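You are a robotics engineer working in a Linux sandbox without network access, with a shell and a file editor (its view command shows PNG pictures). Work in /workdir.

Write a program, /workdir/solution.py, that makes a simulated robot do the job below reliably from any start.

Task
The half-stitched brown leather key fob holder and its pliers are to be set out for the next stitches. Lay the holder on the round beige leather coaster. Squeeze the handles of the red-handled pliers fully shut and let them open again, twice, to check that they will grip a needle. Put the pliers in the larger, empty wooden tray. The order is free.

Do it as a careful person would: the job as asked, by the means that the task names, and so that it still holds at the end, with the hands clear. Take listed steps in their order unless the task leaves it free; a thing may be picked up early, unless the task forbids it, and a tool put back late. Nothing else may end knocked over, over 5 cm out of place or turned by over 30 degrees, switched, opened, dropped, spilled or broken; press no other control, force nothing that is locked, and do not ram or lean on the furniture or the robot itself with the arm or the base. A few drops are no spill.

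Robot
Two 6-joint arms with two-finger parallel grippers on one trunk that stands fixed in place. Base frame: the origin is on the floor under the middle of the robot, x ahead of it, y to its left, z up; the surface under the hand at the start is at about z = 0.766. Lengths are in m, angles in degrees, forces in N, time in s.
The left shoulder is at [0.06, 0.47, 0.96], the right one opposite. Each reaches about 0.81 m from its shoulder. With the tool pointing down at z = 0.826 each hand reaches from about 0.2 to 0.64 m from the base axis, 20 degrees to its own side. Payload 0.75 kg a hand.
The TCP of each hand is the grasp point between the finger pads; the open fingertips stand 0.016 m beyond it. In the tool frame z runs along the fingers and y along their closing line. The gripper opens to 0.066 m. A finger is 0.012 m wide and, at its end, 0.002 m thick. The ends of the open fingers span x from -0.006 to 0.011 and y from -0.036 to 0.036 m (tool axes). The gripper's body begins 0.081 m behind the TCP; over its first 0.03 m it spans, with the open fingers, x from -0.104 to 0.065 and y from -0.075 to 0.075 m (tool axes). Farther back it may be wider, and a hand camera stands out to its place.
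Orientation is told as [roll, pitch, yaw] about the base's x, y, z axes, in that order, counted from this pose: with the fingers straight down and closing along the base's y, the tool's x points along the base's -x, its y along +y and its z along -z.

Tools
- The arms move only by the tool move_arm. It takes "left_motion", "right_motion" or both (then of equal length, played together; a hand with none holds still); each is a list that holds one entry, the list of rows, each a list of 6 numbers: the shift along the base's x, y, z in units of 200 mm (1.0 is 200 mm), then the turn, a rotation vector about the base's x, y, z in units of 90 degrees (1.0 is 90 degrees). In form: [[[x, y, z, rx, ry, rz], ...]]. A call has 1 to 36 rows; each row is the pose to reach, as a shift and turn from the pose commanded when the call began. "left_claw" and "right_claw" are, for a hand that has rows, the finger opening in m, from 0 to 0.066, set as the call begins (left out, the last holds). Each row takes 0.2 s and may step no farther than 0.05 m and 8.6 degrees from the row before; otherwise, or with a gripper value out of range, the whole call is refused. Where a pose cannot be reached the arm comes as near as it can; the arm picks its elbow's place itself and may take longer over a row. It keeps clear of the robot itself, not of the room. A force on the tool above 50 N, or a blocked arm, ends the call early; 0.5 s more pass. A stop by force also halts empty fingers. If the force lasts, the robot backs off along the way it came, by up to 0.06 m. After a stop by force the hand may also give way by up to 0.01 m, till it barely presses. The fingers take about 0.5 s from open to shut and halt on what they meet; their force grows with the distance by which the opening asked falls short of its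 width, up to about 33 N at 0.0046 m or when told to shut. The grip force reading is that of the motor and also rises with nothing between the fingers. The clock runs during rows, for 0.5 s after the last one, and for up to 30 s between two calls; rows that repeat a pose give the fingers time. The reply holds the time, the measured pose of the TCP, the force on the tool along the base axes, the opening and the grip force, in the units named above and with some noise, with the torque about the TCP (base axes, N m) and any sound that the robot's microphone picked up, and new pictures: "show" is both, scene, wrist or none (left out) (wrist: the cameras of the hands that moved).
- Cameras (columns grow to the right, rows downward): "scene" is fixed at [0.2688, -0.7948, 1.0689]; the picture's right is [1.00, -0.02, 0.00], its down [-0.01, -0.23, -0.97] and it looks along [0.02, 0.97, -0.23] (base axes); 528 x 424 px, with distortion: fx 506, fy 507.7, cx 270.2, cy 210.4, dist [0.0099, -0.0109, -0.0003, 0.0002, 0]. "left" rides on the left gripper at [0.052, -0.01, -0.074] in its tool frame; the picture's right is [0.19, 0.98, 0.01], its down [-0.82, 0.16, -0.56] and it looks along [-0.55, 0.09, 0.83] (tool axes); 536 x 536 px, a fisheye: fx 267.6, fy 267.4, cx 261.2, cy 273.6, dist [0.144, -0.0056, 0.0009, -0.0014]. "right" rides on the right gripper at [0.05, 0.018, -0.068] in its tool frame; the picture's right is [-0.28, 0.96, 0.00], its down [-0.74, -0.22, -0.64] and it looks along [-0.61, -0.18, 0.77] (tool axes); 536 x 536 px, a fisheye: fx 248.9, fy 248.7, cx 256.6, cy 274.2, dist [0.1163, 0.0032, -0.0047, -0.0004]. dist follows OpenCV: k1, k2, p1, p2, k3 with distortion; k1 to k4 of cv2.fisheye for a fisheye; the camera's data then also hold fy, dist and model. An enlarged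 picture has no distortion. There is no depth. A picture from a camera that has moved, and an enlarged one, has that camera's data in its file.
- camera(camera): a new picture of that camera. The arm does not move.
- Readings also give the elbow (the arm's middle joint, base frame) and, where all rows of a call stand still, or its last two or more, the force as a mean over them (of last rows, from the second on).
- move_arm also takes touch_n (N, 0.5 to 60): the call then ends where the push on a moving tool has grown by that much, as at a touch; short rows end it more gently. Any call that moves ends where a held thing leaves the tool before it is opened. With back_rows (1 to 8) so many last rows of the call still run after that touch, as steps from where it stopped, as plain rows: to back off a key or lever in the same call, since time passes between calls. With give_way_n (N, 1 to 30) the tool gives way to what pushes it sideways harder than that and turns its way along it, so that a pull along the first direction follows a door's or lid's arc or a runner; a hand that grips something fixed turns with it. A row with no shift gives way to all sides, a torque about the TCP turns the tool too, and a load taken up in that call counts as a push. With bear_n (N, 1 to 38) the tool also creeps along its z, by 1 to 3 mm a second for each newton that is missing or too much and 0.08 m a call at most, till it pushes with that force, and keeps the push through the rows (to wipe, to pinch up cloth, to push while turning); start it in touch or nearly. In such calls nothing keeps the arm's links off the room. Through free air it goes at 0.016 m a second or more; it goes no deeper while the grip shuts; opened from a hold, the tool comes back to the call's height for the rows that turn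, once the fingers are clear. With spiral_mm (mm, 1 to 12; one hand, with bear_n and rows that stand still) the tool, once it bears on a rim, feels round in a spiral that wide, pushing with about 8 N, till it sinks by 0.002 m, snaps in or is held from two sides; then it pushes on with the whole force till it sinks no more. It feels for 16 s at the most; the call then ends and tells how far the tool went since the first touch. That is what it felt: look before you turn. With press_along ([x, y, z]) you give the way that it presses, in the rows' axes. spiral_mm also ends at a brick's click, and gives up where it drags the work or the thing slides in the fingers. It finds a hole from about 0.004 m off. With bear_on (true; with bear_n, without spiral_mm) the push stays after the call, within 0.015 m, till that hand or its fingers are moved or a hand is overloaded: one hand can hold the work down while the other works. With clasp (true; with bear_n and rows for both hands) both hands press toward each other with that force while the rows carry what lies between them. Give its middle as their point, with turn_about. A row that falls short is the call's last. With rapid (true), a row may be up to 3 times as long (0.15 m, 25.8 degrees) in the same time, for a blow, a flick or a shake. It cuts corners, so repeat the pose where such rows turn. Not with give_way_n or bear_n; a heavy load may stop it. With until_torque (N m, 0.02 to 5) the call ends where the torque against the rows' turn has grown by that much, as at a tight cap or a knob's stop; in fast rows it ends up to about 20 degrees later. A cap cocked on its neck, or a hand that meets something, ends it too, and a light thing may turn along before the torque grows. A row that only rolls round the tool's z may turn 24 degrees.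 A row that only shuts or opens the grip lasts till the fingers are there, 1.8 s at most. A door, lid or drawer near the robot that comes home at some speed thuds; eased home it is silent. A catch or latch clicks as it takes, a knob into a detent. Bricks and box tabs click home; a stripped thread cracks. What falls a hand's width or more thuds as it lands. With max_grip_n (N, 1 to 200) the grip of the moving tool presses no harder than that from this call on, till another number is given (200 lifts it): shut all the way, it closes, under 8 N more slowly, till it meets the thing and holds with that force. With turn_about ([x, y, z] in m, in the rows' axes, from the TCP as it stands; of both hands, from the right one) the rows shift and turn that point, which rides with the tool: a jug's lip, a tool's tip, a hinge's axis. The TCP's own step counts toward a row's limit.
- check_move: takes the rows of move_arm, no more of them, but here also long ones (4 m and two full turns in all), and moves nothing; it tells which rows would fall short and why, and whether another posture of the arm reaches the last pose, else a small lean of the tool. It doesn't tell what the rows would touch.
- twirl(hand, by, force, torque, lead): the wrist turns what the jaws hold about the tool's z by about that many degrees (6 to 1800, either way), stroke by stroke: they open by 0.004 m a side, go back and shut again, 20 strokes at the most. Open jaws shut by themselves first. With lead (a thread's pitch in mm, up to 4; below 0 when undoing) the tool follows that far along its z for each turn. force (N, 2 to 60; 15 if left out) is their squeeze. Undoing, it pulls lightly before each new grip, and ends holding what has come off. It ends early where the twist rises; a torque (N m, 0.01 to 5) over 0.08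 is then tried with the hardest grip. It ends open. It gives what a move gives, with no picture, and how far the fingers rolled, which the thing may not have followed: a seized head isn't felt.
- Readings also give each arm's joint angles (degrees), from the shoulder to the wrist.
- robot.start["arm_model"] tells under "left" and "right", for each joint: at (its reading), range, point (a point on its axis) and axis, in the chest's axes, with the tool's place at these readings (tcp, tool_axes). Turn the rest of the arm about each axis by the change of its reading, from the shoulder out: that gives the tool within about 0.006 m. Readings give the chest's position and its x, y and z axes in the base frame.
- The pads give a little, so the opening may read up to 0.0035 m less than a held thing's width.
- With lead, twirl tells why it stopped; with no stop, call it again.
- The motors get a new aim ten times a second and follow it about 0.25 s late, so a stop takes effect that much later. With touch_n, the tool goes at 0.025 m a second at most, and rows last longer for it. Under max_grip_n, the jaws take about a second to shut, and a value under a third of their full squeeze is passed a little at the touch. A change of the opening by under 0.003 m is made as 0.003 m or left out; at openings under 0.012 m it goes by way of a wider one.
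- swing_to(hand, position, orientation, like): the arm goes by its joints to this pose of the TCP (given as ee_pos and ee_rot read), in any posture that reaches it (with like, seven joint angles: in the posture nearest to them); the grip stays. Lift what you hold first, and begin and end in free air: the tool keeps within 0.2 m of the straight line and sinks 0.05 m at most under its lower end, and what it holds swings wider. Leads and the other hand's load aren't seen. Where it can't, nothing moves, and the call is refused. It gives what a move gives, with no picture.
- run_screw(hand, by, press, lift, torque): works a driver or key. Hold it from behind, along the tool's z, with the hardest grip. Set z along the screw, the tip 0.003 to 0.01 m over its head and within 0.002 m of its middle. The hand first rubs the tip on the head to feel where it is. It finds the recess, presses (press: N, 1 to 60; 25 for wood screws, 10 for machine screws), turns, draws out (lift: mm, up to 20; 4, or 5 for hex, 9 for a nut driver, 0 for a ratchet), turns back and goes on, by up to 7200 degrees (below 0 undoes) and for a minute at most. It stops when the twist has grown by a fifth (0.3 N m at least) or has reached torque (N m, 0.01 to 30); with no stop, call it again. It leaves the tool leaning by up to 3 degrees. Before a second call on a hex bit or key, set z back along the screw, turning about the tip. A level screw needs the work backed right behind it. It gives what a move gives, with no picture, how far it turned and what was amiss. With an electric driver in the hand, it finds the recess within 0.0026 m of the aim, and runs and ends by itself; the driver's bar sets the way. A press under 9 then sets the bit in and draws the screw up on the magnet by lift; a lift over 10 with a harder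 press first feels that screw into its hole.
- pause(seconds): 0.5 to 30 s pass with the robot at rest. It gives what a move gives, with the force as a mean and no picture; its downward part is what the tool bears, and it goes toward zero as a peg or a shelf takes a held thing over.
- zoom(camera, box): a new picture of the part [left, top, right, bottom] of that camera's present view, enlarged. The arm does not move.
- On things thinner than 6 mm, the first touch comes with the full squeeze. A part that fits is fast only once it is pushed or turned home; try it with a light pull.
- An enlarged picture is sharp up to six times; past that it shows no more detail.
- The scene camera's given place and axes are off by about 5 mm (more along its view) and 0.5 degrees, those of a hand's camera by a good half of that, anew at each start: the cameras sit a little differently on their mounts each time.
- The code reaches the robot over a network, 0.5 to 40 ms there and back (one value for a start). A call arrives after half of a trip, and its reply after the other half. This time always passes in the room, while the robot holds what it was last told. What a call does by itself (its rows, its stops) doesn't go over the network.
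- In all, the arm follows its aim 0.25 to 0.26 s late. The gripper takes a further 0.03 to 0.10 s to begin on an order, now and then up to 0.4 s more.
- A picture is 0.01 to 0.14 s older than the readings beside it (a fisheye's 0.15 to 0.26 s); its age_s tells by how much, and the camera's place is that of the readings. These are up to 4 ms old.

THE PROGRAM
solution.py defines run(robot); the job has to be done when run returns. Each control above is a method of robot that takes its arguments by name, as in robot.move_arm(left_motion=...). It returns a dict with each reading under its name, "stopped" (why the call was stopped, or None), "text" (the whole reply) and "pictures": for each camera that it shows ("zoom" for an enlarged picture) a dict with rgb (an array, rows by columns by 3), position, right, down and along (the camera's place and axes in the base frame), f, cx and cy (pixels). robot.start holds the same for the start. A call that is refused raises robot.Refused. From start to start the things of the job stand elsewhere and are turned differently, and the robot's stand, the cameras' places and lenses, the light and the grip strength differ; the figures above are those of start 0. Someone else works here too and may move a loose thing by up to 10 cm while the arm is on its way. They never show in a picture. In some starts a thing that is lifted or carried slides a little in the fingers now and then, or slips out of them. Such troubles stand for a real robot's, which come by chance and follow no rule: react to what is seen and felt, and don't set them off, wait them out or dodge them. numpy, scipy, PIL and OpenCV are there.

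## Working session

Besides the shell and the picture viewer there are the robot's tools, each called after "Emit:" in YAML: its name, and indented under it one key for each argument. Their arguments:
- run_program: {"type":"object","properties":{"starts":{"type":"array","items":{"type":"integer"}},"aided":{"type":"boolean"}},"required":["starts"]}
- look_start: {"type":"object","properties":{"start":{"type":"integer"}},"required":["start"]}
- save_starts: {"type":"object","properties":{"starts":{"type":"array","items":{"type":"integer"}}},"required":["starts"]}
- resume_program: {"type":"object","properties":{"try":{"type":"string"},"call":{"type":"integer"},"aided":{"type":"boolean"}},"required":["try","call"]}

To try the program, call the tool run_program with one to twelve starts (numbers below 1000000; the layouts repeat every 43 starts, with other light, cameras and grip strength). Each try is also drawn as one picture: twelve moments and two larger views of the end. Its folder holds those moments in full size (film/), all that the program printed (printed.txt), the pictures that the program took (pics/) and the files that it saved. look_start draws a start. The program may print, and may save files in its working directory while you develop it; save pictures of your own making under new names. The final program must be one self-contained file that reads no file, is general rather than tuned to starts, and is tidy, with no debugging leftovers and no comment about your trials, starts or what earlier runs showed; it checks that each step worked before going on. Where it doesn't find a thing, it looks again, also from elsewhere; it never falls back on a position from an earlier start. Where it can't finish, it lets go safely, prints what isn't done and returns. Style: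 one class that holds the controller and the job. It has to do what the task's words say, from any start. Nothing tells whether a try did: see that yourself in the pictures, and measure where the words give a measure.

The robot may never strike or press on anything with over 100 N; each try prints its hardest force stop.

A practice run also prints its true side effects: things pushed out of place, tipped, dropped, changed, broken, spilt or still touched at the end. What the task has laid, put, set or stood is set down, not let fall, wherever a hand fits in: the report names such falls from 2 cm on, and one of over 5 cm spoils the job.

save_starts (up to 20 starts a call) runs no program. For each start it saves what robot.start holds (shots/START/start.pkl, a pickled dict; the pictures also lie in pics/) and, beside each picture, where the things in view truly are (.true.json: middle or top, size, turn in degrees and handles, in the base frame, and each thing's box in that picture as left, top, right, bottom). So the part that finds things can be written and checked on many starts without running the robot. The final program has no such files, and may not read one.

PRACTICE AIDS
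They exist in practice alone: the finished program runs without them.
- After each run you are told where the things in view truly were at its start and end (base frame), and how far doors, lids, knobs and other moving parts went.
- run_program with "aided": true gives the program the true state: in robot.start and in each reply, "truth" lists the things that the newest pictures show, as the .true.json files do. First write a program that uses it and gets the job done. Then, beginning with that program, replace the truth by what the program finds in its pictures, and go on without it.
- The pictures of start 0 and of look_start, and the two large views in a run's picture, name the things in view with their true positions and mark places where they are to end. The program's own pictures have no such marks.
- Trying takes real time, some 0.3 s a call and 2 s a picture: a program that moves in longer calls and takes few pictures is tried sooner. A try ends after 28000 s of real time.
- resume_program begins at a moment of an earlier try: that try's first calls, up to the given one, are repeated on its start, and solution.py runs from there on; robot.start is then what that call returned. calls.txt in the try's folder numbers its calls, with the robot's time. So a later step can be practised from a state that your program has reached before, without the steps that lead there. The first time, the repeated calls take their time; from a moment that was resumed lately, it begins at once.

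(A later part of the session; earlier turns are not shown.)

Emit:
run_program:
  starts: [4338,4339,4340]

```text
start 4338: the program ran to its end; ended at 301 s after 142 calls; force stops 0; side effects: none; picture: runs/039_start4338/film.png
truly, at the start (base frame, m): leather key fob holder middle [0.65, 0.148, 0.844], turned -143.0 degrees; leather coaster blank middle [0.47, 0.318, 0.834], turned 117.0 degrees; pliers handle middle [0.453, 0.156, 0.837], turned to 11.0 degrees (shut 11.0, open 0.0); needle-nose pliers middle [0.451, 0.129, 0.837], turned -24.0 degrees; finished work tray middle [0.429, -0.151, 0.845], turned -86.0 degrees; thread burner middle [0.636, -0.128, 0.841], turned -78.0 degrees; waxed thread middle [0.627, 0.063, 0.834]; thread burner button middle [0.639, -0.141, 0.85], slid to -0.0 (shut 0.0, open 0.002); lid middle [0.604, -0.291, 0.968], turned -67.0 degrees; harness needle middle [0.657, 0.072, 0.832], turned 20.0 degrees; car key fob unlock button middle [0.632, 0.144, 0.848], slid to -0.0 (shut 0.0, open 0.001); thread tail middle [0.655, 0.107, 0.833]; edge gum bottle middle [0.604, -0.291, 0.902], turned -67.0 degrees; lid middle [0.547, -0.39, 0.948], turned 154.0 degrees; saddle tan dye bottle middle [0.547, -0.39, 0.892], turned 154.0 degrees; pen pot middle [0.456, 0.523, 0.88], turned 120.0 degrees
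truly, at the end (base frame, m): leather key fob holder middle [0.47, 0.318, 0.848], turned 140.0 degrees; leather coaster blank middle [0.472, 0.317, 0.834], turned 117.0 degrees; pliers handle middle [0.445, -0.143, 0.843], turned to 11.0 degrees (shut 11.0, open 0.0); needle-nose pliers middle [0.421, -0.156, 0.843], turned -80.0 degrees; finished work tray middle [0.431, -0.152, 0.845], turned -85.0 degrees; pen pot middle [0.456, 0.523, 0.88], turned 120.0 degrees; car key fob lock button middle [0.452, 0.323, 0.852], slid to -0.0 (shut 0.0, open 0.001); car key fob unlock button middle [0.461, 0.334, 0.852], slid to -0.0 (shut 0.0, open 0.001); lid middle [0.547, -0.39, 0.948], turned 154.0 degrees; car key fob middle [0.472, 0.316, 0.845], turned 140.0 degrees; thread tail middle [0.463, 0.265, 0.836]; saddle tan dye bottle middle [0.547, -0.39, 0.892], turned 154.0 degrees; clamp screw middle [0.589, 0.46, 0.921], turned to 0.0 degrees (shut 0.0, open 720.0); clamp jaw middle [0.583, 0.541, 0.922], slid to 0.0 (shut 0.0, open 0.008); lid middle [0.604, -0.291, 0.968], turned -67.0 degrees; spare harness needle middle [0.538, 0.263, 0.832], turned -133.0 degrees
truly, parts that move: pliers handle turns from 11 (shut) to 0 (open) degrees: 11 at the start, -0 to 11 on the way, 11 at the end; thread burner button slides from 0 (shut) to 2 (open) mm: -0 at the start, -0 to -0 on the way, -0 at the end; car key fob unlock button slides from 0 (shut) to 1 (open) mm: -0 at the start, -0 to -0 on the way, -0 at the end; clamp screw turns from 0 (shut) to 720 (open) degrees: 0 at the start, 0 to 0 on the way, 0 at the end; clamp jaw slides from 0 (shut) to 8 (open) mm: 0 at the start, 0 to 0 on the way, 0 at the end; car key fob lock button slides from 0 (shut) to 1 (open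) mm: -0 at the start, -0 to -0 on the way, -0 at the end

start 4339: the program ran to its end; ended at 229 s after 110 calls; force stops 0; side effects: none; picture: runs/039_start4339/film.png
truly, at the start (base frame, m): leather key fob holder middle [0.558, -0.079, 0.752], turned -153.0 degrees; leather coaster blank middle [0.393, 0.152, 0.743], turned 92.0 degrees; pliers handle middle [0.329, -0.147, 0.746], turned to 11.0 degrees (shut 11.0, open 0.0); needle-nose pliers middle [0.307, -0.137, 0.746], turned -133.0 degrees; finished work tray middle [0.285, -0.297, 0.753], turned -72.0 degrees; thread burner button middle [0.48, -0.364, 0.758], slid to -0.0 (shut 0.0, open 0.002); thread burner middle [0.474, -0.353, 0.749], turned -62.0 degrees; lid middle [0.388, -0.554, 0.86], turned 81.0 degrees; thread spool middle [0.546, -0.41, 0.761], turned -67.0 degrees; broken needle point middle [0.441, 0.067, 0.742], turned -79.0 degrees; black dye bottle middle [0.388, -0.554, 0.803], turned 81.0 degrees; waxed thread middle [0.499, -0.162, 0.742]; snap setting anvil middle [0.598, -0.373, 0.754], turned -149.0 degrees; pencil middle [0.596, -0.322, 0.745], turned -161.0 degrees; spare harness needle middle [0.461, -0.018, 0.742], turned -111.0 degrees; clamp screw middle [0.556, 0.202, 0.82], turned to 0.0 degrees (shut 0.0, open 720.0)
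truly, at the end (base frame, m): leather key fob holder middle [0.391, 0.15, 0.756], turned -125.0 degrees; leather coaster blank middle [0.394, 0.154, 0.743], turned 92.0 degrees; pliers handle middle [0.302, -0.29, 0.752], turned to 11.0 degrees (shut 11.0, open 0.0); needle-nose pliers middle [0.284, -0.306, 0.751], turned -70.0 degrees; finished work tray middle [0.285, -0.294, 0.753], turned -72.0 degrees; lid middle [0.388, -0.554, 0.86], turned 81.0 degrees; black dye bottle middle [0.388, -0.554, 0.803], turned 81.0 degrees; thread burner button middle [0.48, -0.364, 0.758], slid to -0.0 (shut 0.0, open 0.002); thread burner middle [0.474, -0.353, 0.749], turned -62.0 degrees; leather wallet back middle [0.483, -0.578, 0.744], turned -92.0 degrees; thread spool middle [0.546, -0.41, 0.761], turned -67.0 degrees; clamp jaw middle [0.564, 0.273, 0.821], slid to 0.0 (shut 0.0, open 0.007); car key fob middle [0.392, 0.153, 0.753], turned -124.0 degrees; car key fob unlock button middle [0.377, 0.142, 0.76], slid to -0.0 (shut 0.0, open 0.001); car key fob lock button middle [0.388, 0.135, 0.76], slid to -0.0 (shut 0.0, open 0.001); dyeing board middle [0.527, -0.583, 0.742], turned -96.0 degrees
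truly, parts that move: pliers handle turns from 11 (shut) to 0 (open) degrees: 11 at the start, -0 to 11 on the way, 11 at the end; thread burner button slides from 0 (shut) to 2 (open) mm: -0 at the start, -0 to -0 on the way, -0 at the end; clamp screw turns from 0 (shut) to 720 (open) degrees: 0 at the start, 0 to 0 on the way, 0 at the end; clamp jaw slides from 0 (shut) to 7 (open) mm: 0 at the start, 0 to 0 on the way, 0 at the end; car key fob lock button slides from 0 (shut) to 1 (open) mm: -0 at the start, -0 to -0 on the way, -0 at the end; car key fob unlock button slides from 0 (shut) to 1 (open) mm: -0 at the start, -0 to -0 on the way, -0 at the end

start 4340: the program ran to its end; ended at 384 s after 193 calls; force stops 0; side effects: none; picture: runs/039_start4340/film.png
truly, at the start (base frame, m): leather key fob holder middle [0.627, 0.038, 0.849], turned -150.0 degrees; leather coaster blank middle [0.346, 0.268, 0.839], turned 86.0 degrees; pliers handle middle [0.405, 0.083, 0.842], turned to 11.0 degrees (shut 11.0, open 0.0); needle-nose pliers middle [0.386, 0.102, 0.842], turned -154.0 degrees; finished work tray middle [0.397, -0.259, 0.849], turned -74.0 degrees; broken needle point middle [0.503, 0.191, 0.837], turned -111.0 degrees; clamp screw middle [0.608, 0.357, 0.926], turned to 0.0 degrees (shut 0.0, open 720.0); opened needle packet middle [0.593, 0.277, 0.838], its own corners [[0.555, 0.312, 0.837], [0.561, 0.236, 0.837], [0.631, 0.241, 0.837], [0.625, 0.317, 0.837]], 100% lying open; bone folder middle [0.63, 0.193, 0.84], turned -27.0 degrees; clamp jaw middle [0.613, 0.439, 0.928], slid to 0.0 (shut 0.0, open 0.008); glue spatula middle [0.695, 0.224, 0.84], turned -45.0 degrees; leather offcut middle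 [0.747, 0.29, 0.838], turned -31.0 degrees; thread burner middle [0.563, -0.2, 0.846], turned -68.0 degrees; thread burner button middle [0.568, -0.213, 0.855], slid to -0.0 (shut 0.0, open 0.002); waxed thread middle [0.613, -0.039, 0.838]; waxed thread middle [0.727, 0.041, 0.84]
truly, at the end (base frame, m): leather key fob holder middle [0.347, 0.268, 0.853], turned 163.0 degrees; leather coaster blank middle [0.347, 0.268, 0.839], turned 86.0 degrees; pliers handle middle [0.408, -0.247, 0.848], turned to 11.0 degrees (shut 11.0, open 0.0); needle-nose pliers middle [0.388, -0.265, 0.847], turned -68.0 degrees; finished work tray middle [0.399, -0.258, 0.849], turned -75.0 degrees; lid middle [0.447, -0.504, 0.954], turned 144.0 degrees; car key fob unlock button middle [0.334, 0.28, 0.857], slid to -0.0 (shut 0.0, open 0.001); black dye bottle middle [0.447, -0.504, 0.898], turned 144.0 degrees; car key fob lock button middle [0.33, 0.266, 0.857], slid to -0.0 (shut 0.0, open 0.001); car key fob middle [0.351, 0.267, 0.85], turned 162.0 degrees; clamp jaw middle [0.613, 0.439, 0.928], slid to 0.0 (shut 0.0, open 0.008); clamp screw middle [0.608, 0.357, 0.926], turned to 0.0 degrees (shut 0.0, open 720.0); leather wallet back middle [0.571, -0.535, 0.84], turned -89.0 degrees; thread spool middle [0.625, -0.349, 0.86], turned -80.0 degrees; thread burner button middle [0.568, -0.213, 0.855], slid to -0.0 (shut 0.0, open 0.002); opened needle packet middle [0.593, 0.277, 0.838], its own corners [[0.555, 0.312, 0.837], [0.561, 0.236, 0.837], [0.631, 0.241, 0.837], [0.625, 0.317, 0.837]], 100% lying open
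truly, parts that move: pliers handle turns from 11 (shut) to 0 (open) degrees: 11 at the start, -0 to 11 on the way, 11 at the end; clamp screw turns from 0 (shut) to 720 (open) degrees: 0 at the start, 0 to 0 on the way, 0 at the end; clamp jaw slides from 0 (shut) to 8 (open) mm: 0 at the start, 0 to 0 on the way, 0 at the end; thread burner button slides from 0 (shut) to 2 (open) mm: -0 at the start, -0 to -0 on the way, -0 at the end; car key fob lock button slides from 0 (shut) to 1 (open) mm: -0 at the start, -0 to -0 on the way, -0 at the end; car key fob unlock button slides from 0 (shut) to 1 (open) mm: -0 at the start, -0 to -0 on the way, -0 at the end
Trouble: the right hand was stopped: stopped in row 8 (right hand): the held thing left the tool; the commanded pose is now the measured one
Trouble: the right hand was stopped: stopped in row 5 (right hand): the held thing left the tool; the commanded pose is now the measured one
```

Emit:
run_program:
  starts: [4341,8601,8602,8603,8605,8606,8608,8609,8611,8612]

```text
start 4341: the program ran to its end; ended at 244 s after 118 calls; force stops 0; side effects: none; picture: runs/040_start4341/film.png
truly, at the start (base frame, m): leather key fob holder middle [0.594, 0.028, 0.792], turned -151.0 degrees; leather coaster blank middle [0.305, 0.161, 0.782], turned 88.0 degrees; pliers handle middle [0.334, 0.067, 0.785], turned to 11.0 degrees (shut 11.0, open 0.0); needle-nose pliers middle [0.329, 0.091, 0.785], turned 173.0 degrees; finished work tray middle [0.359, -0.16, 0.792], turned 25.0 degrees; spare harness needle middle [0.46, 0.124, 0.781], turned -110.0 degrees; spare harness needle middle [0.481, 0.167, 0.781], turned -79.0 degrees; spare harness needle middle [0.537, 0.109, 0.781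], turned -84.0 degrees; waxed thread middle [0.513, -0.016, 0.782]; clamp screw middle [0.581, 0.322, 0.863], turned to 0.0 degrees (shut 0.0, open 720.0); opened needle packet middle [0.566, 0.248, 0.781], its own corners [[0.532, 0.281, 0.781], [0.536, 0.211, 0.781], [0.6, 0.215, 0.781], [0.596, 0.285, 0.781]], 100% lying open; bone folder middle [0.599, 0.171, 0.783], turned -28.0 degrees; thread burner middle [0.501, -0.256, 0.789], turned -100.0 degrees; thread burner button middle [0.499, -0.269, 0.797], slid to -0.0 (shut 0.0, open 0.002); edge gum bottle middle [0.466, 0.481, 0.847], turned -64.0 degrees; glue spatula middle [0.665, 0.194, 0.783], turned -54.0 degrees
truly, at the end (base frame, m): leather key fob holder middle [0.305, 0.16, 0.795], turned -102.0 degrees; leather coaster blank middle [0.305, 0.161, 0.782], turned 88.0 degrees; pliers handle middle [0.347, -0.151, 0.791], turned to 11.0 degrees (shut 11.0, open 0.0); needle-nose pliers middle [0.366, -0.167, 0.79], turned 31.0 degrees; finished work tray middle [0.359, -0.16, 0.792], turned 25.0 degrees; lid middle [0.466, 0.481, 0.91], turned -64.0 degrees; edge gum bottle middle [0.466, 0.481, 0.847], turned -64.0 degrees; car key fob middle [0.306, 0.163, 0.793], turned -101.0 degrees; leather wallet back middle [0.534, -0.497, 0.783], turned -90.0 degrees; car key fob unlock button middle [0.296, 0.147, 0.799], slid to -0.0 (shut 0.0, open 0.001); clamp jaw middle [0.587, 0.397, 0.864], slid to 0.0 (shut 0.0, open 0.008); car key fob lock button middle [0.309, 0.144, 0.799], slid to -0.0 (shut 0.0, open 0.001); thread spool middle [0.562, -0.345, 0.804], turned -97.0 degrees; clamp screw middle [0.581, 0.322, 0.863], turned to 0.0 degrees (shut 0.0, open 720.0); thread burner middle [0.501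, -0.256, 0.789], turned -100.0 degrees; dyeing board middle [0.582, -0.501, 0.781], turned -94.0 degrees
truly, parts that move: pliers handle turns from 11 (shut) to 0 (open) degrees: 11 at the start, -0 to 11 on the way, 11 at the end; clamp screw turns from 0 (shut) to 720 (open) degrees: 0 at the start, 0 to 0 on the way, 0 at the end; thread burner button slides from 0 (shut) to 2 (open) mm: -0 at the start, -0 to -0 on the way, -0 at the end; clamp jaw slides from 0 (shut) to 8 (open) mm: 0 at the start, 0 to 0 on the way, 0 at the end; car key fob lock button slides from 0 (shut) to 1 (open) mm: -0 at the start, -0 to -0 on the way, -0 at the end; car key fob unlock button slides from 0 (shut) to 1 (open) mm: -0 at the start, -0 to -0 on the way, -0 at the end; burnisher spindle turns from 0 (shut) to 360 (open) degrees: 0 at the start, 0 to 0 on the way, 0 at the end; burnisher switch turns from -13 (shut) to 13 (open) degrees: -13 at the start, -13 to -13 on the way, -13 at the end

start 8601: the program ran to its end; ended at 309 s after 147 calls; force stops 0; side effects: none; picture: runs/040_start8601/film.png
truly, at the start (base frame, m): leather key fob holder middle [0.724, 0.216, 0.867], turned -146.0 degrees; leather coaster blank middle [0.496, 0.415, 0.857], turned -78.0 degrees; pliers handle middle [0.362, 0.174, 0.86], turned to 11.0 degrees (shut 11.0, open 0.0); needle-nose pliers middle [0.373, 0.2, 0.86], turned 137.0 degrees; finished work tray middle [0.487, -0.095, 0.869], turned -66.0 degrees; lid middle [0.469, 0.642, 0.991], turned 104.0 degrees; saddle tan dye bottle middle [0.469, 0.642, 0.925], turned 104.0 degrees; clamp screw middle [0.678, 0.54, 0.946], turned to 0.0 degrees (shut 0.0, open 720.0); opened needle packet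 middle [0.669, 0.457, 0.856], its own corners [[0.628, 0.49, 0.855], [0.64, 0.413, 0.855], [0.71, 0.424, 0.855], [0.698, 0.501, 0.855]], 100% lying open; bone folder middle [0.714, 0.375, 0.858], turned -23.0 degrees; clamp jaw middle [0.676, 0.624, 0.948], slid to 0.0 (shut 0.0, open 0.009); waxed thread middle [0.65, 0.145, 0.857]; thread burner button middle [0.683, -0.019, 0.874], slid to -0.0 (shut 0.0, open 0.002); glue spatula middle [0.767, 0.465, 0.858], turned -67.0 degrees
truly, at the end (base frame, m): leather key fob holder middle [0.498, 0.416, 0.871], turned -175.0 degrees; leather coaster blank middle [0.498, 0.415, 0.857], turned -78.0 degrees; pliers handle middle [0.461, -0.091, 0.867], turned to 11.0 degrees (shut 11.0, open 0.0); needle-nose pliers middle [0.466, -0.063, 0.866], turned 151.0 degrees; finished work tray middle [0.489, -0.092, 0.869], turned -67.0 degrees; car key fob unlock button middle [0.48, 0.422, 0.876], slid to -0.0 (shut 0.0, open 0.001); car key fob lock button middle [0.482, 0.408, 0.876], slid to -0.0 (shut 0.0, open 0.001); lid middle [0.574, -0.364, 1.014], turned -58.0 degrees; car key fob middle [0.501, 0.417, 0.868], turned -175.0 degrees; lid middle [0.469, 0.642, 0.991], turned 104.0 degrees; thread tail middle [0.513, 0.361, 0.859]; edge gum bottle middle [0.574, -0.364, 0.937], turned -58.0 degrees; saddle tan dye bottle middle [0.469, 0.642, 0.925], turned 104.0 degrees; waxed thread middle [0.6, 0.223, 0.856]
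truly, parts that move: pliers handle turns from 11 (shut) to 0 (open) degrees: 11 at the start, -0 to 11 on the way, 11 at the end; clamp screw turns from 0 (shut) to 720 (open) degrees: 0 at the start, 0 to 0 on the way, 0 at the end; clamp jaw slides from 0 (shut) to 9 (open) mm: 0 at the start, 0 to 0 on the way, 0 at the end; thread burner button slides from 0 (shut) to 2 (open) mm: -0 at the start, -0 to -0 on the way, -0 at the end; burnisher spindle turns from 0 (shut) to 360 (open) degrees: 0 at the start, 0 to 0 on the way, 0 at the end; burnisher switch turns from -13 (shut) to 13 (open) degrees: -13 at the start, -13 to -13 on the way, -13 at the end; car key fob unlock button slides from 0 (shut) to 1 (open) mm: -0 at the start, -0 to -0 on the way, -0 at the end; car key fob lock button slides from 0 (shut) to 1 (open) mm: -0 at the start, -0 to -0 on the way, -0 at the end

start 8602: the program ran to its end; ended at 441 s after 221 calls; force stops 0; side effects: none; picture: runs/040_start8602/film.png
truly, at the start (base frame, m): leather key fob holder middle [0.635, 0.1, 0.794], turned -141.0 degrees; leather coaster blank middle [0.362, 0.249, 0.785], turned -20.0 degrees; pliers handle middle [0.355, 0.149, 0.788], turned to 11.0 degrees (shut 11.0, open 0.0); needle-nose pliers middle [0.354, 0.124, 0.787], turned -22.0 degrees; finished work tray middle [0.401, -0.279, 0.795], turned -40.0 degrees; clamp screw middle [0.568, 0.386, 0.865], turned to 0.0 degrees (shut 0.0, open 720.0); opened needle packet middle [0.566, 0.311, 0.784], its own corners [[0.527, 0.337, 0.783], [0.544, 0.269, 0.783], [0.606, 0.285, 0.783], [0.589, 0.352, 0.783]], 100% lying open; spare harness needle middle [0.589, 0.162, 0.783], turned -117.0 degrees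; bone folder middle [0.613, 0.241, 0.786], turned -18.0 degrees; clamp jaw middle [0.559, 0.461, 0.867], slid to 0.0 (shut 0.0, open 0.008); waxed thread middle [0.572, 0.004, 0.785]; thread burner middle [0.589, -0.111, 0.791], turned -12.0 degrees; leather offcut middle [0.635, 0.388, 0.784], turned -56.0 degrees
truly, at the end (base frame, m): leather key fob holder middle [0.357, 0.249, 0.798], turned 177.0 degrees; leather coaster blank middle [0.364, 0.248, 0.785], turned -20.0 degrees; pliers handle middle [0.41, -0.251, 0.793], turned to 11.0 degrees (shut 11.0, open 0.0); needle-nose pliers middle [0.411, -0.276, 0.793], turned -17.0 degrees; finished work tray middle [0.402, -0.278, 0.795], turned -40.0 degrees; car key fob unlock button middle [0.342, 0.257, 0.802], slid to -0.0 (shut 0.0, open 0.001); car key fob lock button middle [0.342, 0.244, 0.802], slid to -0.0 (shut 0.0, open 0.001); car key fob middle [0.36, 0.249, 0.795], turned 177.0 degrees; lid middle [0.559, -0.471, 0.902], turned -153.0 degrees; clamp jaw middle [0.559, 0.461, 0.867], slid to 0.0 (shut 0.0, open 0.008); clamp screw middle [0.568, 0.386, 0.865], turned to 0.0 degrees (shut 0.0, open 720.0); saddle tan dye bottle middle [0.559, -0.471, 0.845], turned -153.0 degrees; leather offcut middle [0.531, 0.56, 0.784], turned 34.0 degrees; opened needle packet middle [0.566, 0.311, 0.784], its own corners [[0.527, 0.337, 0.783], [0.544, 0.269, 0.783], [0.606, 0.285, 0.783], [0.589, 0.352, 0.783]], 100% lying open; spare harness needle middle [0.526, 0.222, 0.783], turned -49.0 degrees; leather offcut middle [0.635, 0.388, 0.784], turned -56.0 degrees
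truly, parts that move: pliers handle turns from 11 (shut) to 0 (open) degrees: 11 at the start, -0 to 11 on the way, 11 at the end; clamp screw turns from 0 (shut) to 720 (open) degrees: 0 at the start, 0 to 0 on the way, 0 at the end; clamp jaw slides from 0 (shut) to 8 (open) mm: 0 at the start, 0 to 0 on the way, 0 at the end; thread burner button slides from 0 (shut) to 2 (open) mm: -0 at the start, -0 to -0 on the way, -0 at the end; car key fob unlock button slides from 0 (shut) to 1 (open) mm: -0 at the start, -0 to -0 on the way, -0 at the end; car key fob lock button slides from 0 (shut) to 1 (open) mm: -0 at the start, -0 to -0 on the way, -0 at the end
Trouble: the right hand was stopped: stopped in row 7 (right hand): the held thing left the tool; the commanded pose is now the measured one
Trouble: the right hand was stopped: stopped in row 7 (right hand): the held thing left the tool; the commanded pose is now the measured one
Trouble: the left hand was stopped: stopped in row 3 (left hand): the held thing left the tool; the commanded pose is now the measured one

start 8603: the program ran to its end; ended at 293 s after 148 calls; force stops 0; side effects: none; picture: runs/040_start8603/film.png
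truly, at the start (base frame, m): leather key fob holder middle [0.571, 0.031, 0.765], turned -142.0 degrees; leather coaster blank middle [0.413, 0.152, 0.756], turned -77.0 degrees; pliers handle middle [0.393, -0.007, 0.759], turned to 11.0 degrees (shut 11.0, open 0.0); needle-nose pliers middle [0.412, -0.021, 0.758], turned 35.0 degrees; finished work tray middle [0.363, -0.259, 0.766], turned 81.0 degrees; thread burner button middle [0.495, -0.241, 0.771], slid to -0.0 (shut 0.0, open 0.002); lid middle [0.573, -0.339, 0.86], turned 53.0 degrees; thread burner middle [0.499, -0.229, 0.762], turned -109.0 degrees; spare harness needle middle [0.464, 0.074, 0.755], turned -128.0 degrees; broken needle point middle [0.489, 0.123, 0.755], turned -81.0 degrees; clamp screw middle [0.513, 0.308, 0.833], turned to 0.0 degrees (shut 0.0, open 720.0); spare harness needle middle [0.483, 0.074, 0.755], turned -98.0 degrees; spare harness needle middle [0.509, 0.084, 0.755], turned -105.0 degrees; opened needle packet middle [0.51, 0.236, 0.755], its own corners [[0.473, 0.262, 0.754], [0.488, 0.196, 0.754], [0.548, 0.21, 0.754], [0.533, 0.275, 0.754]], 100% lying open; saddle tan dye bottle middle [0.573, -0.339, 0.809], turned 53.0 degrees; bone folder middle [0.554, 0.167, 0.757], turned -19.0 degrees
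truly, at the end (base frame, m): leather key fob holder middle [0.41, 0.145, 0.769], turned -119.0 degrees; leather coaster blank middle [0.412, 0.151, 0.756], turned -77.0 degrees; pliers handle middle [0.35, -0.274, 0.764], turned to 11.0 degrees (shut 11.0, open 0.0); needle-nose pliers middle [0.373, -0.28, 0.764], turned 55.0 degrees; finished work tray middle [0.368, -0.262, 0.766], turned 81.0 degrees; clamp jaw middle [0.507, 0.38, 0.835], slid to 0.0 (shut 0.0, open 0.007); lid middle [0.5, -0.513, 0.86], turned -179.0 degrees; clamp screw middle [0.513, 0.308, 0.833], turned to 0.0 degrees (shut 0.0, open 720.0); black dye bottle middle [0.5, -0.513, 0.809], turned -179.0 degrees; leather offcut middle [0.509, 0.48, 0.756], turned 35.0 degrees; lid middle [0.573, -0.339, 0.86], turned 53.0 degrees; car key fob middle [0.412, 0.147, 0.766], turned -120.0 degrees; car key fob unlock button middle [0.398, 0.136, 0.772], slid to -0.0 (shut 0.0, open 0.001); thread burner button middle [0.495, -0.241, 0.771], slid to -0.0 (shut 0.0, open 0.002); opened needle packet middle [0.51, 0.236, 0.755], its own corners [[0.473, 0.262, 0.754], [0.488, 0.196, 0.754], [0.548, 0.21, 0.754], [0.533, 0.275, 0.754]], 100% lying open; saddle tan dye bottle middle [0.573, -0.339, 0.809], turned 53.0 degrees
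truly, parts that move: pliers handle turns from 11 (shut) to 0 (open) degrees: 11 at the start, -0 to 11 on the way, 11 at the end; thread burner button slides from 0 (shut) to 2 (open) mm: -0 at the start, -0 to -0 on the way, -0 at the end; clamp screw turns from 0 (shut) to 720 (open) degrees: 0 at the start, 0 to 0 on the way, 0 at the end; clamp jaw slides from 0 (shut) to 7 (open) mm: 0 at the start, 0 to 0 on the way, 0 at the end; car key fob lock button slides from 0 (shut) to 1 (open) mm: -0 at the start, -0 to -0 on the way, -0 at the end; car key fob unlock button slides from 0 (shut) to 1 (open) mm: -0 at the start, -0 to -0 on the way, -0 at the end
Trouble: the right hand was stopped: stopped in row 10 (right hand): the held thing left the tool; the commanded pose is now the measured one

start 8605: the program ran to its end; ended at 300 s after 139 calls; force stops 0; side effects: none; picture: runs/040_start8605/film.png
truly, at the start (base frame, m): leather key fob holder middle [0.672, 0.19, 0.862], turned -140.0 degrees; leather coaster blank middle [0.45, 0.364, 0.851], turned -156.0 degrees; pliers handle middle [0.366, 0.141, 0.854], turned to 11.0 degrees (shut 11.0, open 0.0); needle-nose pliers middle [0.363, 0.113, 0.854], turned -26.0 degrees; finished work tray middle [0.427, -0.15, 0.862], turned 136.0 degrees; pen pot middle [0.4, 0.595, 0.904], turned 163.0 degrees; waxed thread middle [0.623, 0.11, 0.85]; clamp screw middle [0.595, 0.506, 0.94], turned to 0.0 degrees (shut 0.0, open 720.0); thread burner button middle [0.655, -0.138, 0.868], slid to -0.0 (shut 0.0, open 0.002); thread burner middle [0.66, -0.124, 0.858], turned -111.0 degrees; opened needle packet middle [0.594, 0.423, 0.85], its own corners [[0.55, 0.451,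 0.849], [0.57, 0.376, 0.849], [0.638, 0.394, 0.849], [0.618, 0.469, 0.849]], 100% lying open
truly, at the end (base frame, m): leather key fob holder middle [0.453, 0.364, 0.866], turned 164.0 degrees; leather coaster blank middle [0.451, 0.363, 0.851], turned -156.0 degrees; pliers handle middle [0.427, -0.143, 0.861], turned to 11.0 degrees (shut 11.0, open 0.0); needle-nose pliers middle [0.409, -0.165, 0.86], turned -59.0 degrees; finished work tray middle [0.429, -0.149, 0.862], turned 136.0 degrees; car key fob lock button middle [0.435, 0.362, 0.87], slid to -0.0 (shut 0.0, open 0.001); car key fob unlock button middle [0.439, 0.376, 0.87], slid to -0.0 (shut 0.0, open 0.001); pen pot middle [0.4, 0.595, 0.904], turned 163.0 degrees; car key fob middle [0.456, 0.364, 0.863], turned 164.0 degrees; lid middle [0.551, -0.38, 0.976], turned 138.0 degrees; saddle tan dye bottle middle [0.551, -0.38, 0.915], turned 138.0 degrees; broken needle point middle [0.527, 0.35, 0.85], turned -112.0 degrees; clamp screw middle [0.595, 0.506, 0.94], turned to 0.0 degrees (shut 0.0, open 720.0); clamp jaw middle [0.585, 0.589, 0.942], slid to 0.0 (shut 0.0, open 0.009); opened needle packet middle [0.594, 0.423, 0.85], its own corners [[0.55, 0.451, 0.849], [0.57, 0.376, 0.849], [0.638, 0.394, 0.849], [0.618, 0.469, 0.849]], 100% lying open; spare harness needle middle [0.572, 0.251, 0.85], turned -100.0 degrees
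truly, parts that move: pliers handle turns from 11 (shut) to 0 (open) degrees: 11 at the start, -0 to 11 on the way, 11 at the end; clamp screw turns from 0 (shut) to 720 (open) degrees: 0 at the start, 0 to 0 on the way, 0 at the end; thread burner button slides from 0 (shut) to 2 (open) mm: -0 at the start, -0 to -0 on the way, -0 at the end; clamp jaw slides from 0 (shut) to 9 (open) mm: 0 at the start, 0 to 0 on the way, 0 at the end; car key fob lock button slides from 0 (shut) to 1 (open) mm: -0 at the start, -0 to -0 on the way, -0 at the end; car key fob unlock button slides from 0 (shut) to 1 (open) mm: -0 at the start, -0 to -0 on the way, -0 at the end

start 8606: the program ran to its end; ended at 299 s after 143 calls; force stops 0; side effects: none; picture: runs/040_start8606/film.png
truly, at the start (base frame, m): leather key fob holder middle [0.589, 0.015, 0.855], turned -148.0 degrees; leather coaster blank middle [0.413, 0.21, 0.844], turned -139.0 degrees; pliers handle middle [0.344, -0.019, 0.848], turned to 11.0 degrees (shut 11.0, open 0.0); needle-nose pliers middle [0.344, 0.008, 0.847], turned 162.0 degrees; finished work tray middle [0.307, -0.23, 0.856], turned 173.0 degrees; spare harness needle middle [0.458, 0.111, 0.843], turned -126.0 degrees; thread burner middle [0.524, -0.293, 0.851], turned -63.0 degrees; lid middle [0.535, -0.422, 1.0], turned 154.0 degrees; waxed thread middle [0.536, -0.109, 0.844]; harness needle middle [0.575, -0.119, 0.843], turned 28.0 degrees; clamp screw middle [0.556, 0.331, 0.932], turned to 0.0 degrees (shut 0.0, open 720.0); opened needle packet middle [0.544, 0.251, 0.843], its own corners [[0.506, 0.284, 0.843], [0.515, 0.209, 0.843], [0.583, 0.217, 0.843], [0.574, 0.292, 0.843]], 100% lying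 open; edge gum bottle middle [0.535, -0.422, 0.924], turned 154.0 degrees; bone folder middle [0.585, 0.169, 0.846], turned -25.0 degrees; car key fob unlock button middle [0.571, 0.012, 0.859], slid to -0.0 (shut 0.0, open 0.001); clamp jaw middle [0.558, 0.413, 0.933], slid to 0.0 (shut 0.0, open 0.008)
truly, at the end (base frame, m): leather key fob holder middle [0.416, 0.208, 0.859], turned 173.0 degrees; leather coaster blank middle [0.413, 0.208, 0.844], turned -139.0 degrees; pliers handle middle [0.303, -0.215, 0.854], turned to 11.0 degrees (shut 11.0, open 0.0); needle-nose pliers middle [0.311, -0.241, 0.854], turned -1.0 degrees; finished work tray middle [0.307, -0.23, 0.856], turned 173.0 degrees; lid middle [0.535, -0.422, 1.0], turned 154.0 degrees; edge gum bottle middle [0.535, -0.422, 0.924], turned 154.0 degrees; clamp jaw middle [0.558, 0.413, 0.933], slid to 0.0 (shut 0.0, open 0.008); car key fob unlock button middle [0.4, 0.218, 0.863], slid to -0.0 (shut 0.0, open 0.001); car key fob lock button middle [0.398, 0.204, 0.863], slid to -0.0 (shut 0.0, open 0.001); clamp screw middle [0.556, 0.331, 0.932], turned to 0.0 degrees (shut 0.0, open 720.0); car key fob middle [0.418, 0.209, 0.856], turned 172.0 degrees; leather offcut middle [0.522, 0.514, 0.844], turned 64.0 degrees; thread burner button middle [0.53, -0.305, 0.861], slid to -0.0 (shut 0.0, open 0.002); thread burner middle [0.524, -0.293, 0.851], turned -63.0 degrees; opened needle packet middle [0.544, 0.251, 0.843], its own corners [[0.506, 0.284, 0.843], [0.515, 0.209, 0.843], [0.583, 0.217, 0.843], [0.574, 0.292, 0.843]], 100% lying open
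truly, parts that move: pliers handle turns from 11 (shut) to 0 (open) degrees: 11 at the start, -0 to 11 on the way, 11 at the end; clamp screw turns from 0 (shut) to 720 (open) degrees: 0 at the start, 0 to 0 on the way, 0 at the end; car key fob unlock button slides from 0 (shut) to 1 (open) mm: -0 at the start, -0 to -0 on the way, -0 at the end; clamp jaw slides from 0 (shut) to 8 (open) mm: 0 at the start, 0 to 0 on the way, 0 at the end; thread burner button slides from 0 (shut) to 2 (open) mm: -0 at the start, -0 to -0 on the way, -0 at the end; car key fob lock button slides from 0 (shut) to 1 (open) mm: -0 at the start, -0 to -0 on the way, -0 at the end

start 8608: the program ran to its end; ended at 288 s after 144 calls; force stops 0; side effects: none; picture: runs/040_start8608/film.png
truly, at the start (base frame, m): leather key fob holder middle [0.63, 0.094, 0.856], turned -144.0 degrees; leather coaster blank middle [0.388, 0.256, 0.846], turned -138.0 degrees; pliers handle middle [0.391, -0.02, 0.849], turned to 11.0 degrees (shut 11.0, open 0.0); needle-nose pliers middle [0.391, -0.047, 0.849], turned -19.0 degrees; finished work tray middle [0.415, -0.222, 0.856], turned -175.0 degrees; thread burner middle [0.551, -0.201, 0.853], turned -84.0 degrees; thread burner button middle [0.553, -0.215, 0.862], slid to -0.0 (shut 0.0, open 0.002); waxed thread middle [0.576, 0.019, 0.844]; opened needle packet middle [0.569, 0.327, 0.845], its own corners [[0.528, 0.358, 0.844], [0.542, 0.283, 0.844], [0.61, 0.296, 0.844], [0.596, 0.371, 0.844]], 100% lying open; bone folder middle [0.615, 0.248, 0.847], turned -21.0 degrees; clamp screw middle [0.576, 0.409, 0.933], turned to 0.0 degrees (shut 0.0, open 720.0); lid middle [0.621, -0.354, 0.976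], turned -162.0 degrees; clamp jaw middle [0.571, 0.491, 0.935], slid to 0.0 (shut 0.0, open 0.008)
truly, at the end (base frame, m): leather key fob holder middle [0.386, 0.254, 0.86], turned 165.0 degrees; leather coaster blank middle [0.39, 0.254, 0.846], turned -138.0 degrees; pliers handle middle [0.406, -0.21, 0.855], turned to 11.0 degrees (shut 11.0, open 0.0); needle-nose pliers middle [0.42, -0.233, 0.855], turned 10.0 degrees; finished work tray middle [0.415, -0.222, 0.856], turned -175.0 degrees; car key fob unlock button middle [0.372, 0.266, 0.864], slid to -0.0 (shut 0.0, open 0.001); car key fob lock button middle [0.368, 0.252, 0.864], slid to -0.0 (shut 0.0, open 0.001); car key fob middle [0.389, 0.254, 0.857], turned 165.0 degrees; clamp screw middle [0.576, 0.409, 0.933], turned to 0.0 degrees (shut 0.0, open 720.0); thread tail middle [0.378, 0.199, 0.848]; clamp jaw middle [0.571, 0.491, 0.935], slid to 0.0 (shut 0.0, open 0.008); lid middle [0.621, -0.354, 0.976], turned -162.0 degrees; opened needle packet middle [0.569, 0.327, 0.845], its own corners [[0.528, 0.358, 0.844], [0.542, 0.283, 0.844], [0.61, 0.296, 0.844], [0.596, 0.371, 0.844]], 100% lying open; saddle tan dye bottle middle [0.621, -0.354, 0.913], turned -162.0 degrees; thread burner button middle [0.553, -0.215, 0.862], slid to -0.0 (shut 0.0, open 0.002); leather offcut middle [0.578, 0.603, 0.846], turned 33.0 degrees
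truly, parts that move: pliers handle turns from 11 (shut) to 0 (open) degrees: 11 at the start, -0 to 11 on the way, 11 at the end; thread burner button slides from 0 (shut) to 2 (open) mm: -0 at the start, -0 to -0 on the way, -0 at the end; clamp screw turns from 0 (shut) to 720 (open) degrees: 0 at the start, 0 to 0 on the way, 0 at the end; clamp jaw slides from 0 (shut) to 8 (open) mm: 0 at the start, 0 to 0 on the way, 0 at the end; car key fob unlock button slides from 0 (shut) to 1 (open) mm: -0 at the start, -0 to -0 on the way, -0 at the end; car key fob lock button slides from 0 (shut) to 1 (open) mm: -0 at the start, -0 to -0 on the way, -0 at the end

start 8609: the program ran to its end; ended at 236 s after 113 calls; force stops 0; side effects: none; picture: runs/040_start8609/film.png
truly, at the start (base frame, m): leather key fob holder middle [0.553, -0.042, 0.76], turned -150.0 degrees; leather coaster blank middle [0.264, 0.073, 0.751], turned -166.0 degrees; pliers handle middle [0.404, 0.049, 0.754], turned to 11.0 degrees (shut 11.0, open 0.0); needle-nose pliers middle [0.394, 0.071, 0.754], turned -175.0 degrees; finished work tray middle [0.361, -0.264, 0.761], turned -89.0 degrees; clamp screw middle [0.534, 0.242, 0.829], turned to 0.0 degrees (shut 0.0, open 720.0); spare harness needle middle [0.48, 0.068, 0.75], turned -85.0 degrees; opened needle packet middle [0.521, 0.17, 0.75], its own corners [[0.487, 0.201, 0.749], [0.493, 0.134, 0.749], [0.554, 0.139, 0.749], [0.549, 0.206, 0.749]], 100% lying open; spare harness needle middle [0.484, 0.027, 0.75], turned -94.0 degrees; clamp jaw middle [0.538, 0.315, 0.83], slid to 0.0 (shut 0.0, open 0.007); bone folder middle [0.554, 0.096, 0.752], turned -27.0 degrees; glue spatula middle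 [0.646, 0.103, 0.752], turned -55.0 degrees; waxed thread middle [0.507, -0.094, 0.755]; leather offcut middle [0.639, 0.226, 0.751], turned -65.0 degrees; waxed thread middle [0.622, -0.032, 0.752]; thread burner middle [0.519, -0.257, 0.757], turned -87.0 degrees
truly, at the end (base frame, m): leather key fob holder middle [0.266, 0.072, 0.764], turned -109.0 degrees; leather coaster blank middle [0.267, 0.073, 0.751], turned -166.0 degrees; pliers handle middle [0.378, -0.258, 0.76], turned to 11.0 degrees (shut 11.0, open 0.0); needle-nose pliers middle [0.356, -0.269, 0.759], turned -85.0 degrees; finished work tray middle [0.361, -0.264, 0.761], turned -89.0 degrees; lid middle [0.387, -0.605, 0.866], turned -175.0 degrees; black dye bottle middle [0.387, -0.605, 0.81], turned -175.0 degrees; clamp jaw middle [0.538, 0.315, 0.83], slid to 0.0 (shut 0.0, open 0.007); leather offcut middle [0.519, 0.412, 0.751], turned -26.0 degrees; clamp screw middle [0.534, 0.242, 0.829], turned to 0.0 degrees (shut 0.0, open 720.0); thread spool middle [0.55, -0.391, 0.769], turned -112.0 degrees; leather wallet back middle [0.506, -0.551, 0.752], turned -89.0 degrees; thread burner button middle [0.52, -0.27, 0.766], slid to -0.0 (shut 0.0, open 0.002); thread burner middle [0.519, -0.257, 0.757], turned -87.0 degrees; dyeing board middle [0.552, -0.554, 0.75], turned -93.0 degrees; leather offcut middle [0.6, 0.419, 0.751], turned -26.0 degrees
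truly, parts that move: pliers handle turns from 11 (shut) to 0 (open) degrees: 11 at the start, -0 to 11 on the way, 11 at the end; clamp screw turns from 0 (shut) to 720 (open) degrees: 0 at the start, 0 to 0 on the way, 0 at the end; clamp jaw slides from 0 (shut) to 7 (open) mm: 0 at the start, 0 to 0 on the way, 0 at the end; thread burner button slides from 0 (shut) to 2 (open) mm: -0 at the start, -0 to -0 on the way, -0 at the end; car key fob lock button slides from 0 (shut) to 1 (open) mm: -0 at the start, -0 to -0 on the way, -0 at the end; car key fob unlock button slides from 0 (shut) to 1 (open) mm: -0 at the start, -0 to -0 on the way, -0 at the end; red key loop ring turns from -140 (shut) to 140 (open) degrees: -0 at the start, -0 to -0 on the way, -0 at the end

start 8611: the program ran to its end; ended at 411 s after 201 calls; force stops 0; side effects: none; picture: runs/040_start8611/film.png
truly, at the start (base frame, m): leather key fob holder middle [0.527, -0.12, 0.766], turned -153.0 degrees; leather coaster blank middle [0.301, 0.081, 0.757], turned -103.0 degrees; pliers handle middle [0.391, -0.024, 0.76], turned to 11.0 degrees (shut 11.0, open 0.0); needle-nose pliers middle [0.37, -0.012, 0.759], turned -138.0 degrees; finished work tray middle [0.256, -0.305, 0.766], turned -85.0 degrees; clamp screw middle [0.525, 0.163, 0.834], turned to 0.0 degrees (shut 0.0, open 720.0); opened needle packet middle [0.508, 0.093, 0.756], its own corners [[0.476, 0.125, 0.755], [0.478, 0.058, 0.755], [0.54, 0.06, 0.755], [0.538, 0.127, 0.755]], 100% lying open; broken needle point middle [0.449, -0.023, 0.756], turned -76.0 degrees; clamp jaw middle [0.534, 0.235, 0.836], slid to 0.0 (shut 0.0, open 0.007); bone folder middle [0.537, 0.017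, 0.758], turned -31.0 degrees; spare harness needle middle [0.473, -0.055, 0.756], turned -141.0 degrees; waxed thread middle [0.483, -0.208, 0.758]; thread burner button middle [0.487, -0.339, 0.771], slid to -0.0 (shut 0.0, open 0.002); thread burner middle [0.496, -0.33, 0.763], turned -136.0 degrees; leather offcut middle [0.596, 0.197, 0.756], turned -64.0 degrees; glue spatula middle [0.653, 0.049, 0.758], turned -21.0 degrees
truly, at the end (base frame, m): leather key fob holder middle [0.296, 0.087, 0.769], turned -144.0 degrees; leather coaster blank middle [0.3, 0.089, 0.757], turned -100.0 degrees; pliers handle middle [0.254, -0.294, 0.765], turned to 11.0 degrees (shut 11.0, open 0.0); needle-nose pliers middle [0.278, -0.289, 0.765], turned 81.0 degrees; finished work tray middle [0.261, -0.301, 0.766], turned -85.0 degrees; lid middle [0.363, -0.578, 0.869], turned 147.0 degrees; dark brown dye bottle middle [0.363, -0.578, 0.814], turned 147.0 degrees; thread spool middle [0.5, -0.466, 0.776], turned -89.0 degrees; leather offcut middle [0.491, 0.312, 0.756], turned 48.0 degrees; thread burner middle [0.496, -0.33, 0.763], turned -136.0 degrees; clamp jaw middle [0.534, 0.235, 0.836], slid to 0.0 (shut 0.0, open 0.007); leather wallet back middle [0.453, -0.624, 0.758], turned -92.0 degrees; dyeing board middle [0.496, -0.629, 0.756], turned -96.0 degrees; dye dish middle [0.57, -0.52, 0.773], turned -96.0 degrees; clamp screw middle [0.525, 0.163, 0.834], turned to 0.0 degrees (shut 0.0, open 720.0); leather offcut middle [0.578, 0.318, 0.756], turned -52.0 degrees
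truly, parts that move: pliers handle turns from 11 (shut) to 0 (open) degrees: 11 at the start, -0 to 11 on the way, 11 at the end; clamp screw turns from 0 (shut) to 720 (open) degrees: 0 at the start, 0 to 0 on the way, 0 at the end; clamp jaw slides from 0 (shut) to 7 (open) mm: 0 at the start, 0 to 0 on the way, 0 at the end; thread burner button slides from 0 (shut) to 2 (open) mm: -0 at the start, -0 to -0 on the way, -0 at the end; car key fob lock button slides from 0 (shut) to 1 (open) mm: -0 at the start, -0 to -0 on the way, -0 at the end; car key fob unlock button slides from 0 (shut) to 1 (open) mm: -0 at the start, -0 to -0 on the way, -0 at the end; red key loop rivet slides from 0 (shut) to 2 (open) mm: 0 at the start, 0 to 0 on the way, 0 at the end
Trouble: the tray is no longer where it was
Trouble: the tray is no longer where it was
Trouble: the right hand was stopped: stopped in row 12 (right hand): the held thing left the tool; the commanded pose is now the measured one

start 8612: the program ran to its end; ended at 235 s after 114 calls; force stops 0; side effects: none; picture: runs/040_start8612/film.png
truly, at the start (base frame, m): leather key fob holder middle [0.584, -0.063, 0.858], turned -148.0 degrees; leather coaster blank middle [0.419, 0.07, 0.847], turned -99.0 degrees; pliers handle middle [0.275, -0.085, 0.851], turned to 11.0 degrees (shut 11.0, open 0.0); needle-nose pliers middle [0.275, -0.112, 0.85], turned -20.0 degrees; finished work tray middle [0.354, -0.294, 0.859], turned -91.0 degrees; spare harness needle middle [0.524, 0.048, 0.846], turned -77.0 degrees; opened needle packet middle [0.538, 0.174, 0.846], its own corners [[0.498, 0.207, 0.846], [0.508, 0.132, 0.846], [0.577, 0.14, 0.846], [0.568, 0.216, 0.846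]], 100% lying open; clamp screw middle [0.549, 0.255, 0.935], turned to 0.0 degrees (shut 0.0, open 720.0); bone folder middle [0.579, 0.092, 0.849], turned -25.0 degrees; car key fob unlock button middle [0.566, -0.066, 0.862], slid to -0.0 (shut 0.0, open 0.001); clamp jaw middle [0.55, 0.337, 0.937], slid to 0.0 (shut 0.0, open 0.008); thread tail middle [0.586, -0.105, 0.846]; waxed thread middle [0.579, -0.118, 0.847]; glue spatula middle [0.645, 0.185, 0.849], turned -36.0 degrees; waxed thread middle [0.66, -0.047, 0.851]; leather offcut middle [0.67, 0.206, 0.847], turned -48.0 degrees
truly, at the end (base frame, m): leather key fob holder middle [0.419, 0.072, 0.862], turned -147.0 degrees; leather coaster blank middle [0.421, 0.072, 0.847], turned -99.0 degrees; pliers handle middle [0.34, -0.305, 0.857], turned to 11.0 degrees (shut 11.0, open 0.0); needle-nose pliers middle [0.365, -0.293, 0.857], turned 95.0 degrees; finished work tray middle [0.356, -0.293, 0.859], turned -91.0 degrees; lid middle [0.404, -0.544, 0.99], turned 5.0 degrees; edge gum bottle middle [0.404, -0.544, 0.92], turned 5.0 degrees; clamp jaw middle [0.55, 0.337, 0.937], slid to 0.0 (shut 0.0, open 0.008); leather offcut middle [0.513, 0.431, 0.847], turned 45.0 degrees; thread burner button middle [0.515, -0.394, 0.864], slid to -0.0 (shut 0.0, open 0.002); thread burner middle [0.514, -0.38, 0.855], turned -87.0 degrees; clamp screw middle [0.549, 0.255, 0.935], turned to 0.0 degrees (shut 0.0, open 720.0); thread spool middle [0.591, -0.438, 0.868], turned -52.0 degrees; car key fob unlock button middle [0.401, 0.069, 0.866], slid to -0.0 (shut 0.0, open 0.001); opened needle packet middle [0.538, 0.174, 0.846], its own corners [[0.498, 0.207, 0.846], [0.508, 0.132, 0.846], [0.577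, 0.14, 0.846], [0.568, 0.216, 0.846]], 100% lying open; leather offcut middle [0.633, 0.452, 0.847], turned -21.0 degrees
truly, parts that move: pliers handle turns from 11 (shut) to 0 (open) degrees: 11 at the start, -0 to 11 on the way, 11 at the end; clamp screw turns from 0 (shut) to 720 (open) degrees: 0 at the start, 0 to 0 on the way, 0 at the end; car key fob unlock button slides from 0 (shut) to 1 (open) mm: -0 at the start, -0 to -0 on the way, -0 at the end; clamp jaw slides from 0 (shut) to 8 (open) mm: 0 at the start, 0 to 0 on the way, 0 at the end; thread burner button slides from 0 (shut) to 2 (open) mm: -0 at the start, -0 to -0 on the way, -0 at the end; car key fob lock button slides from 0 (shut) to 1 (open) mm: -0 at the start, -0 to -0 on the way, -0 at the end
```

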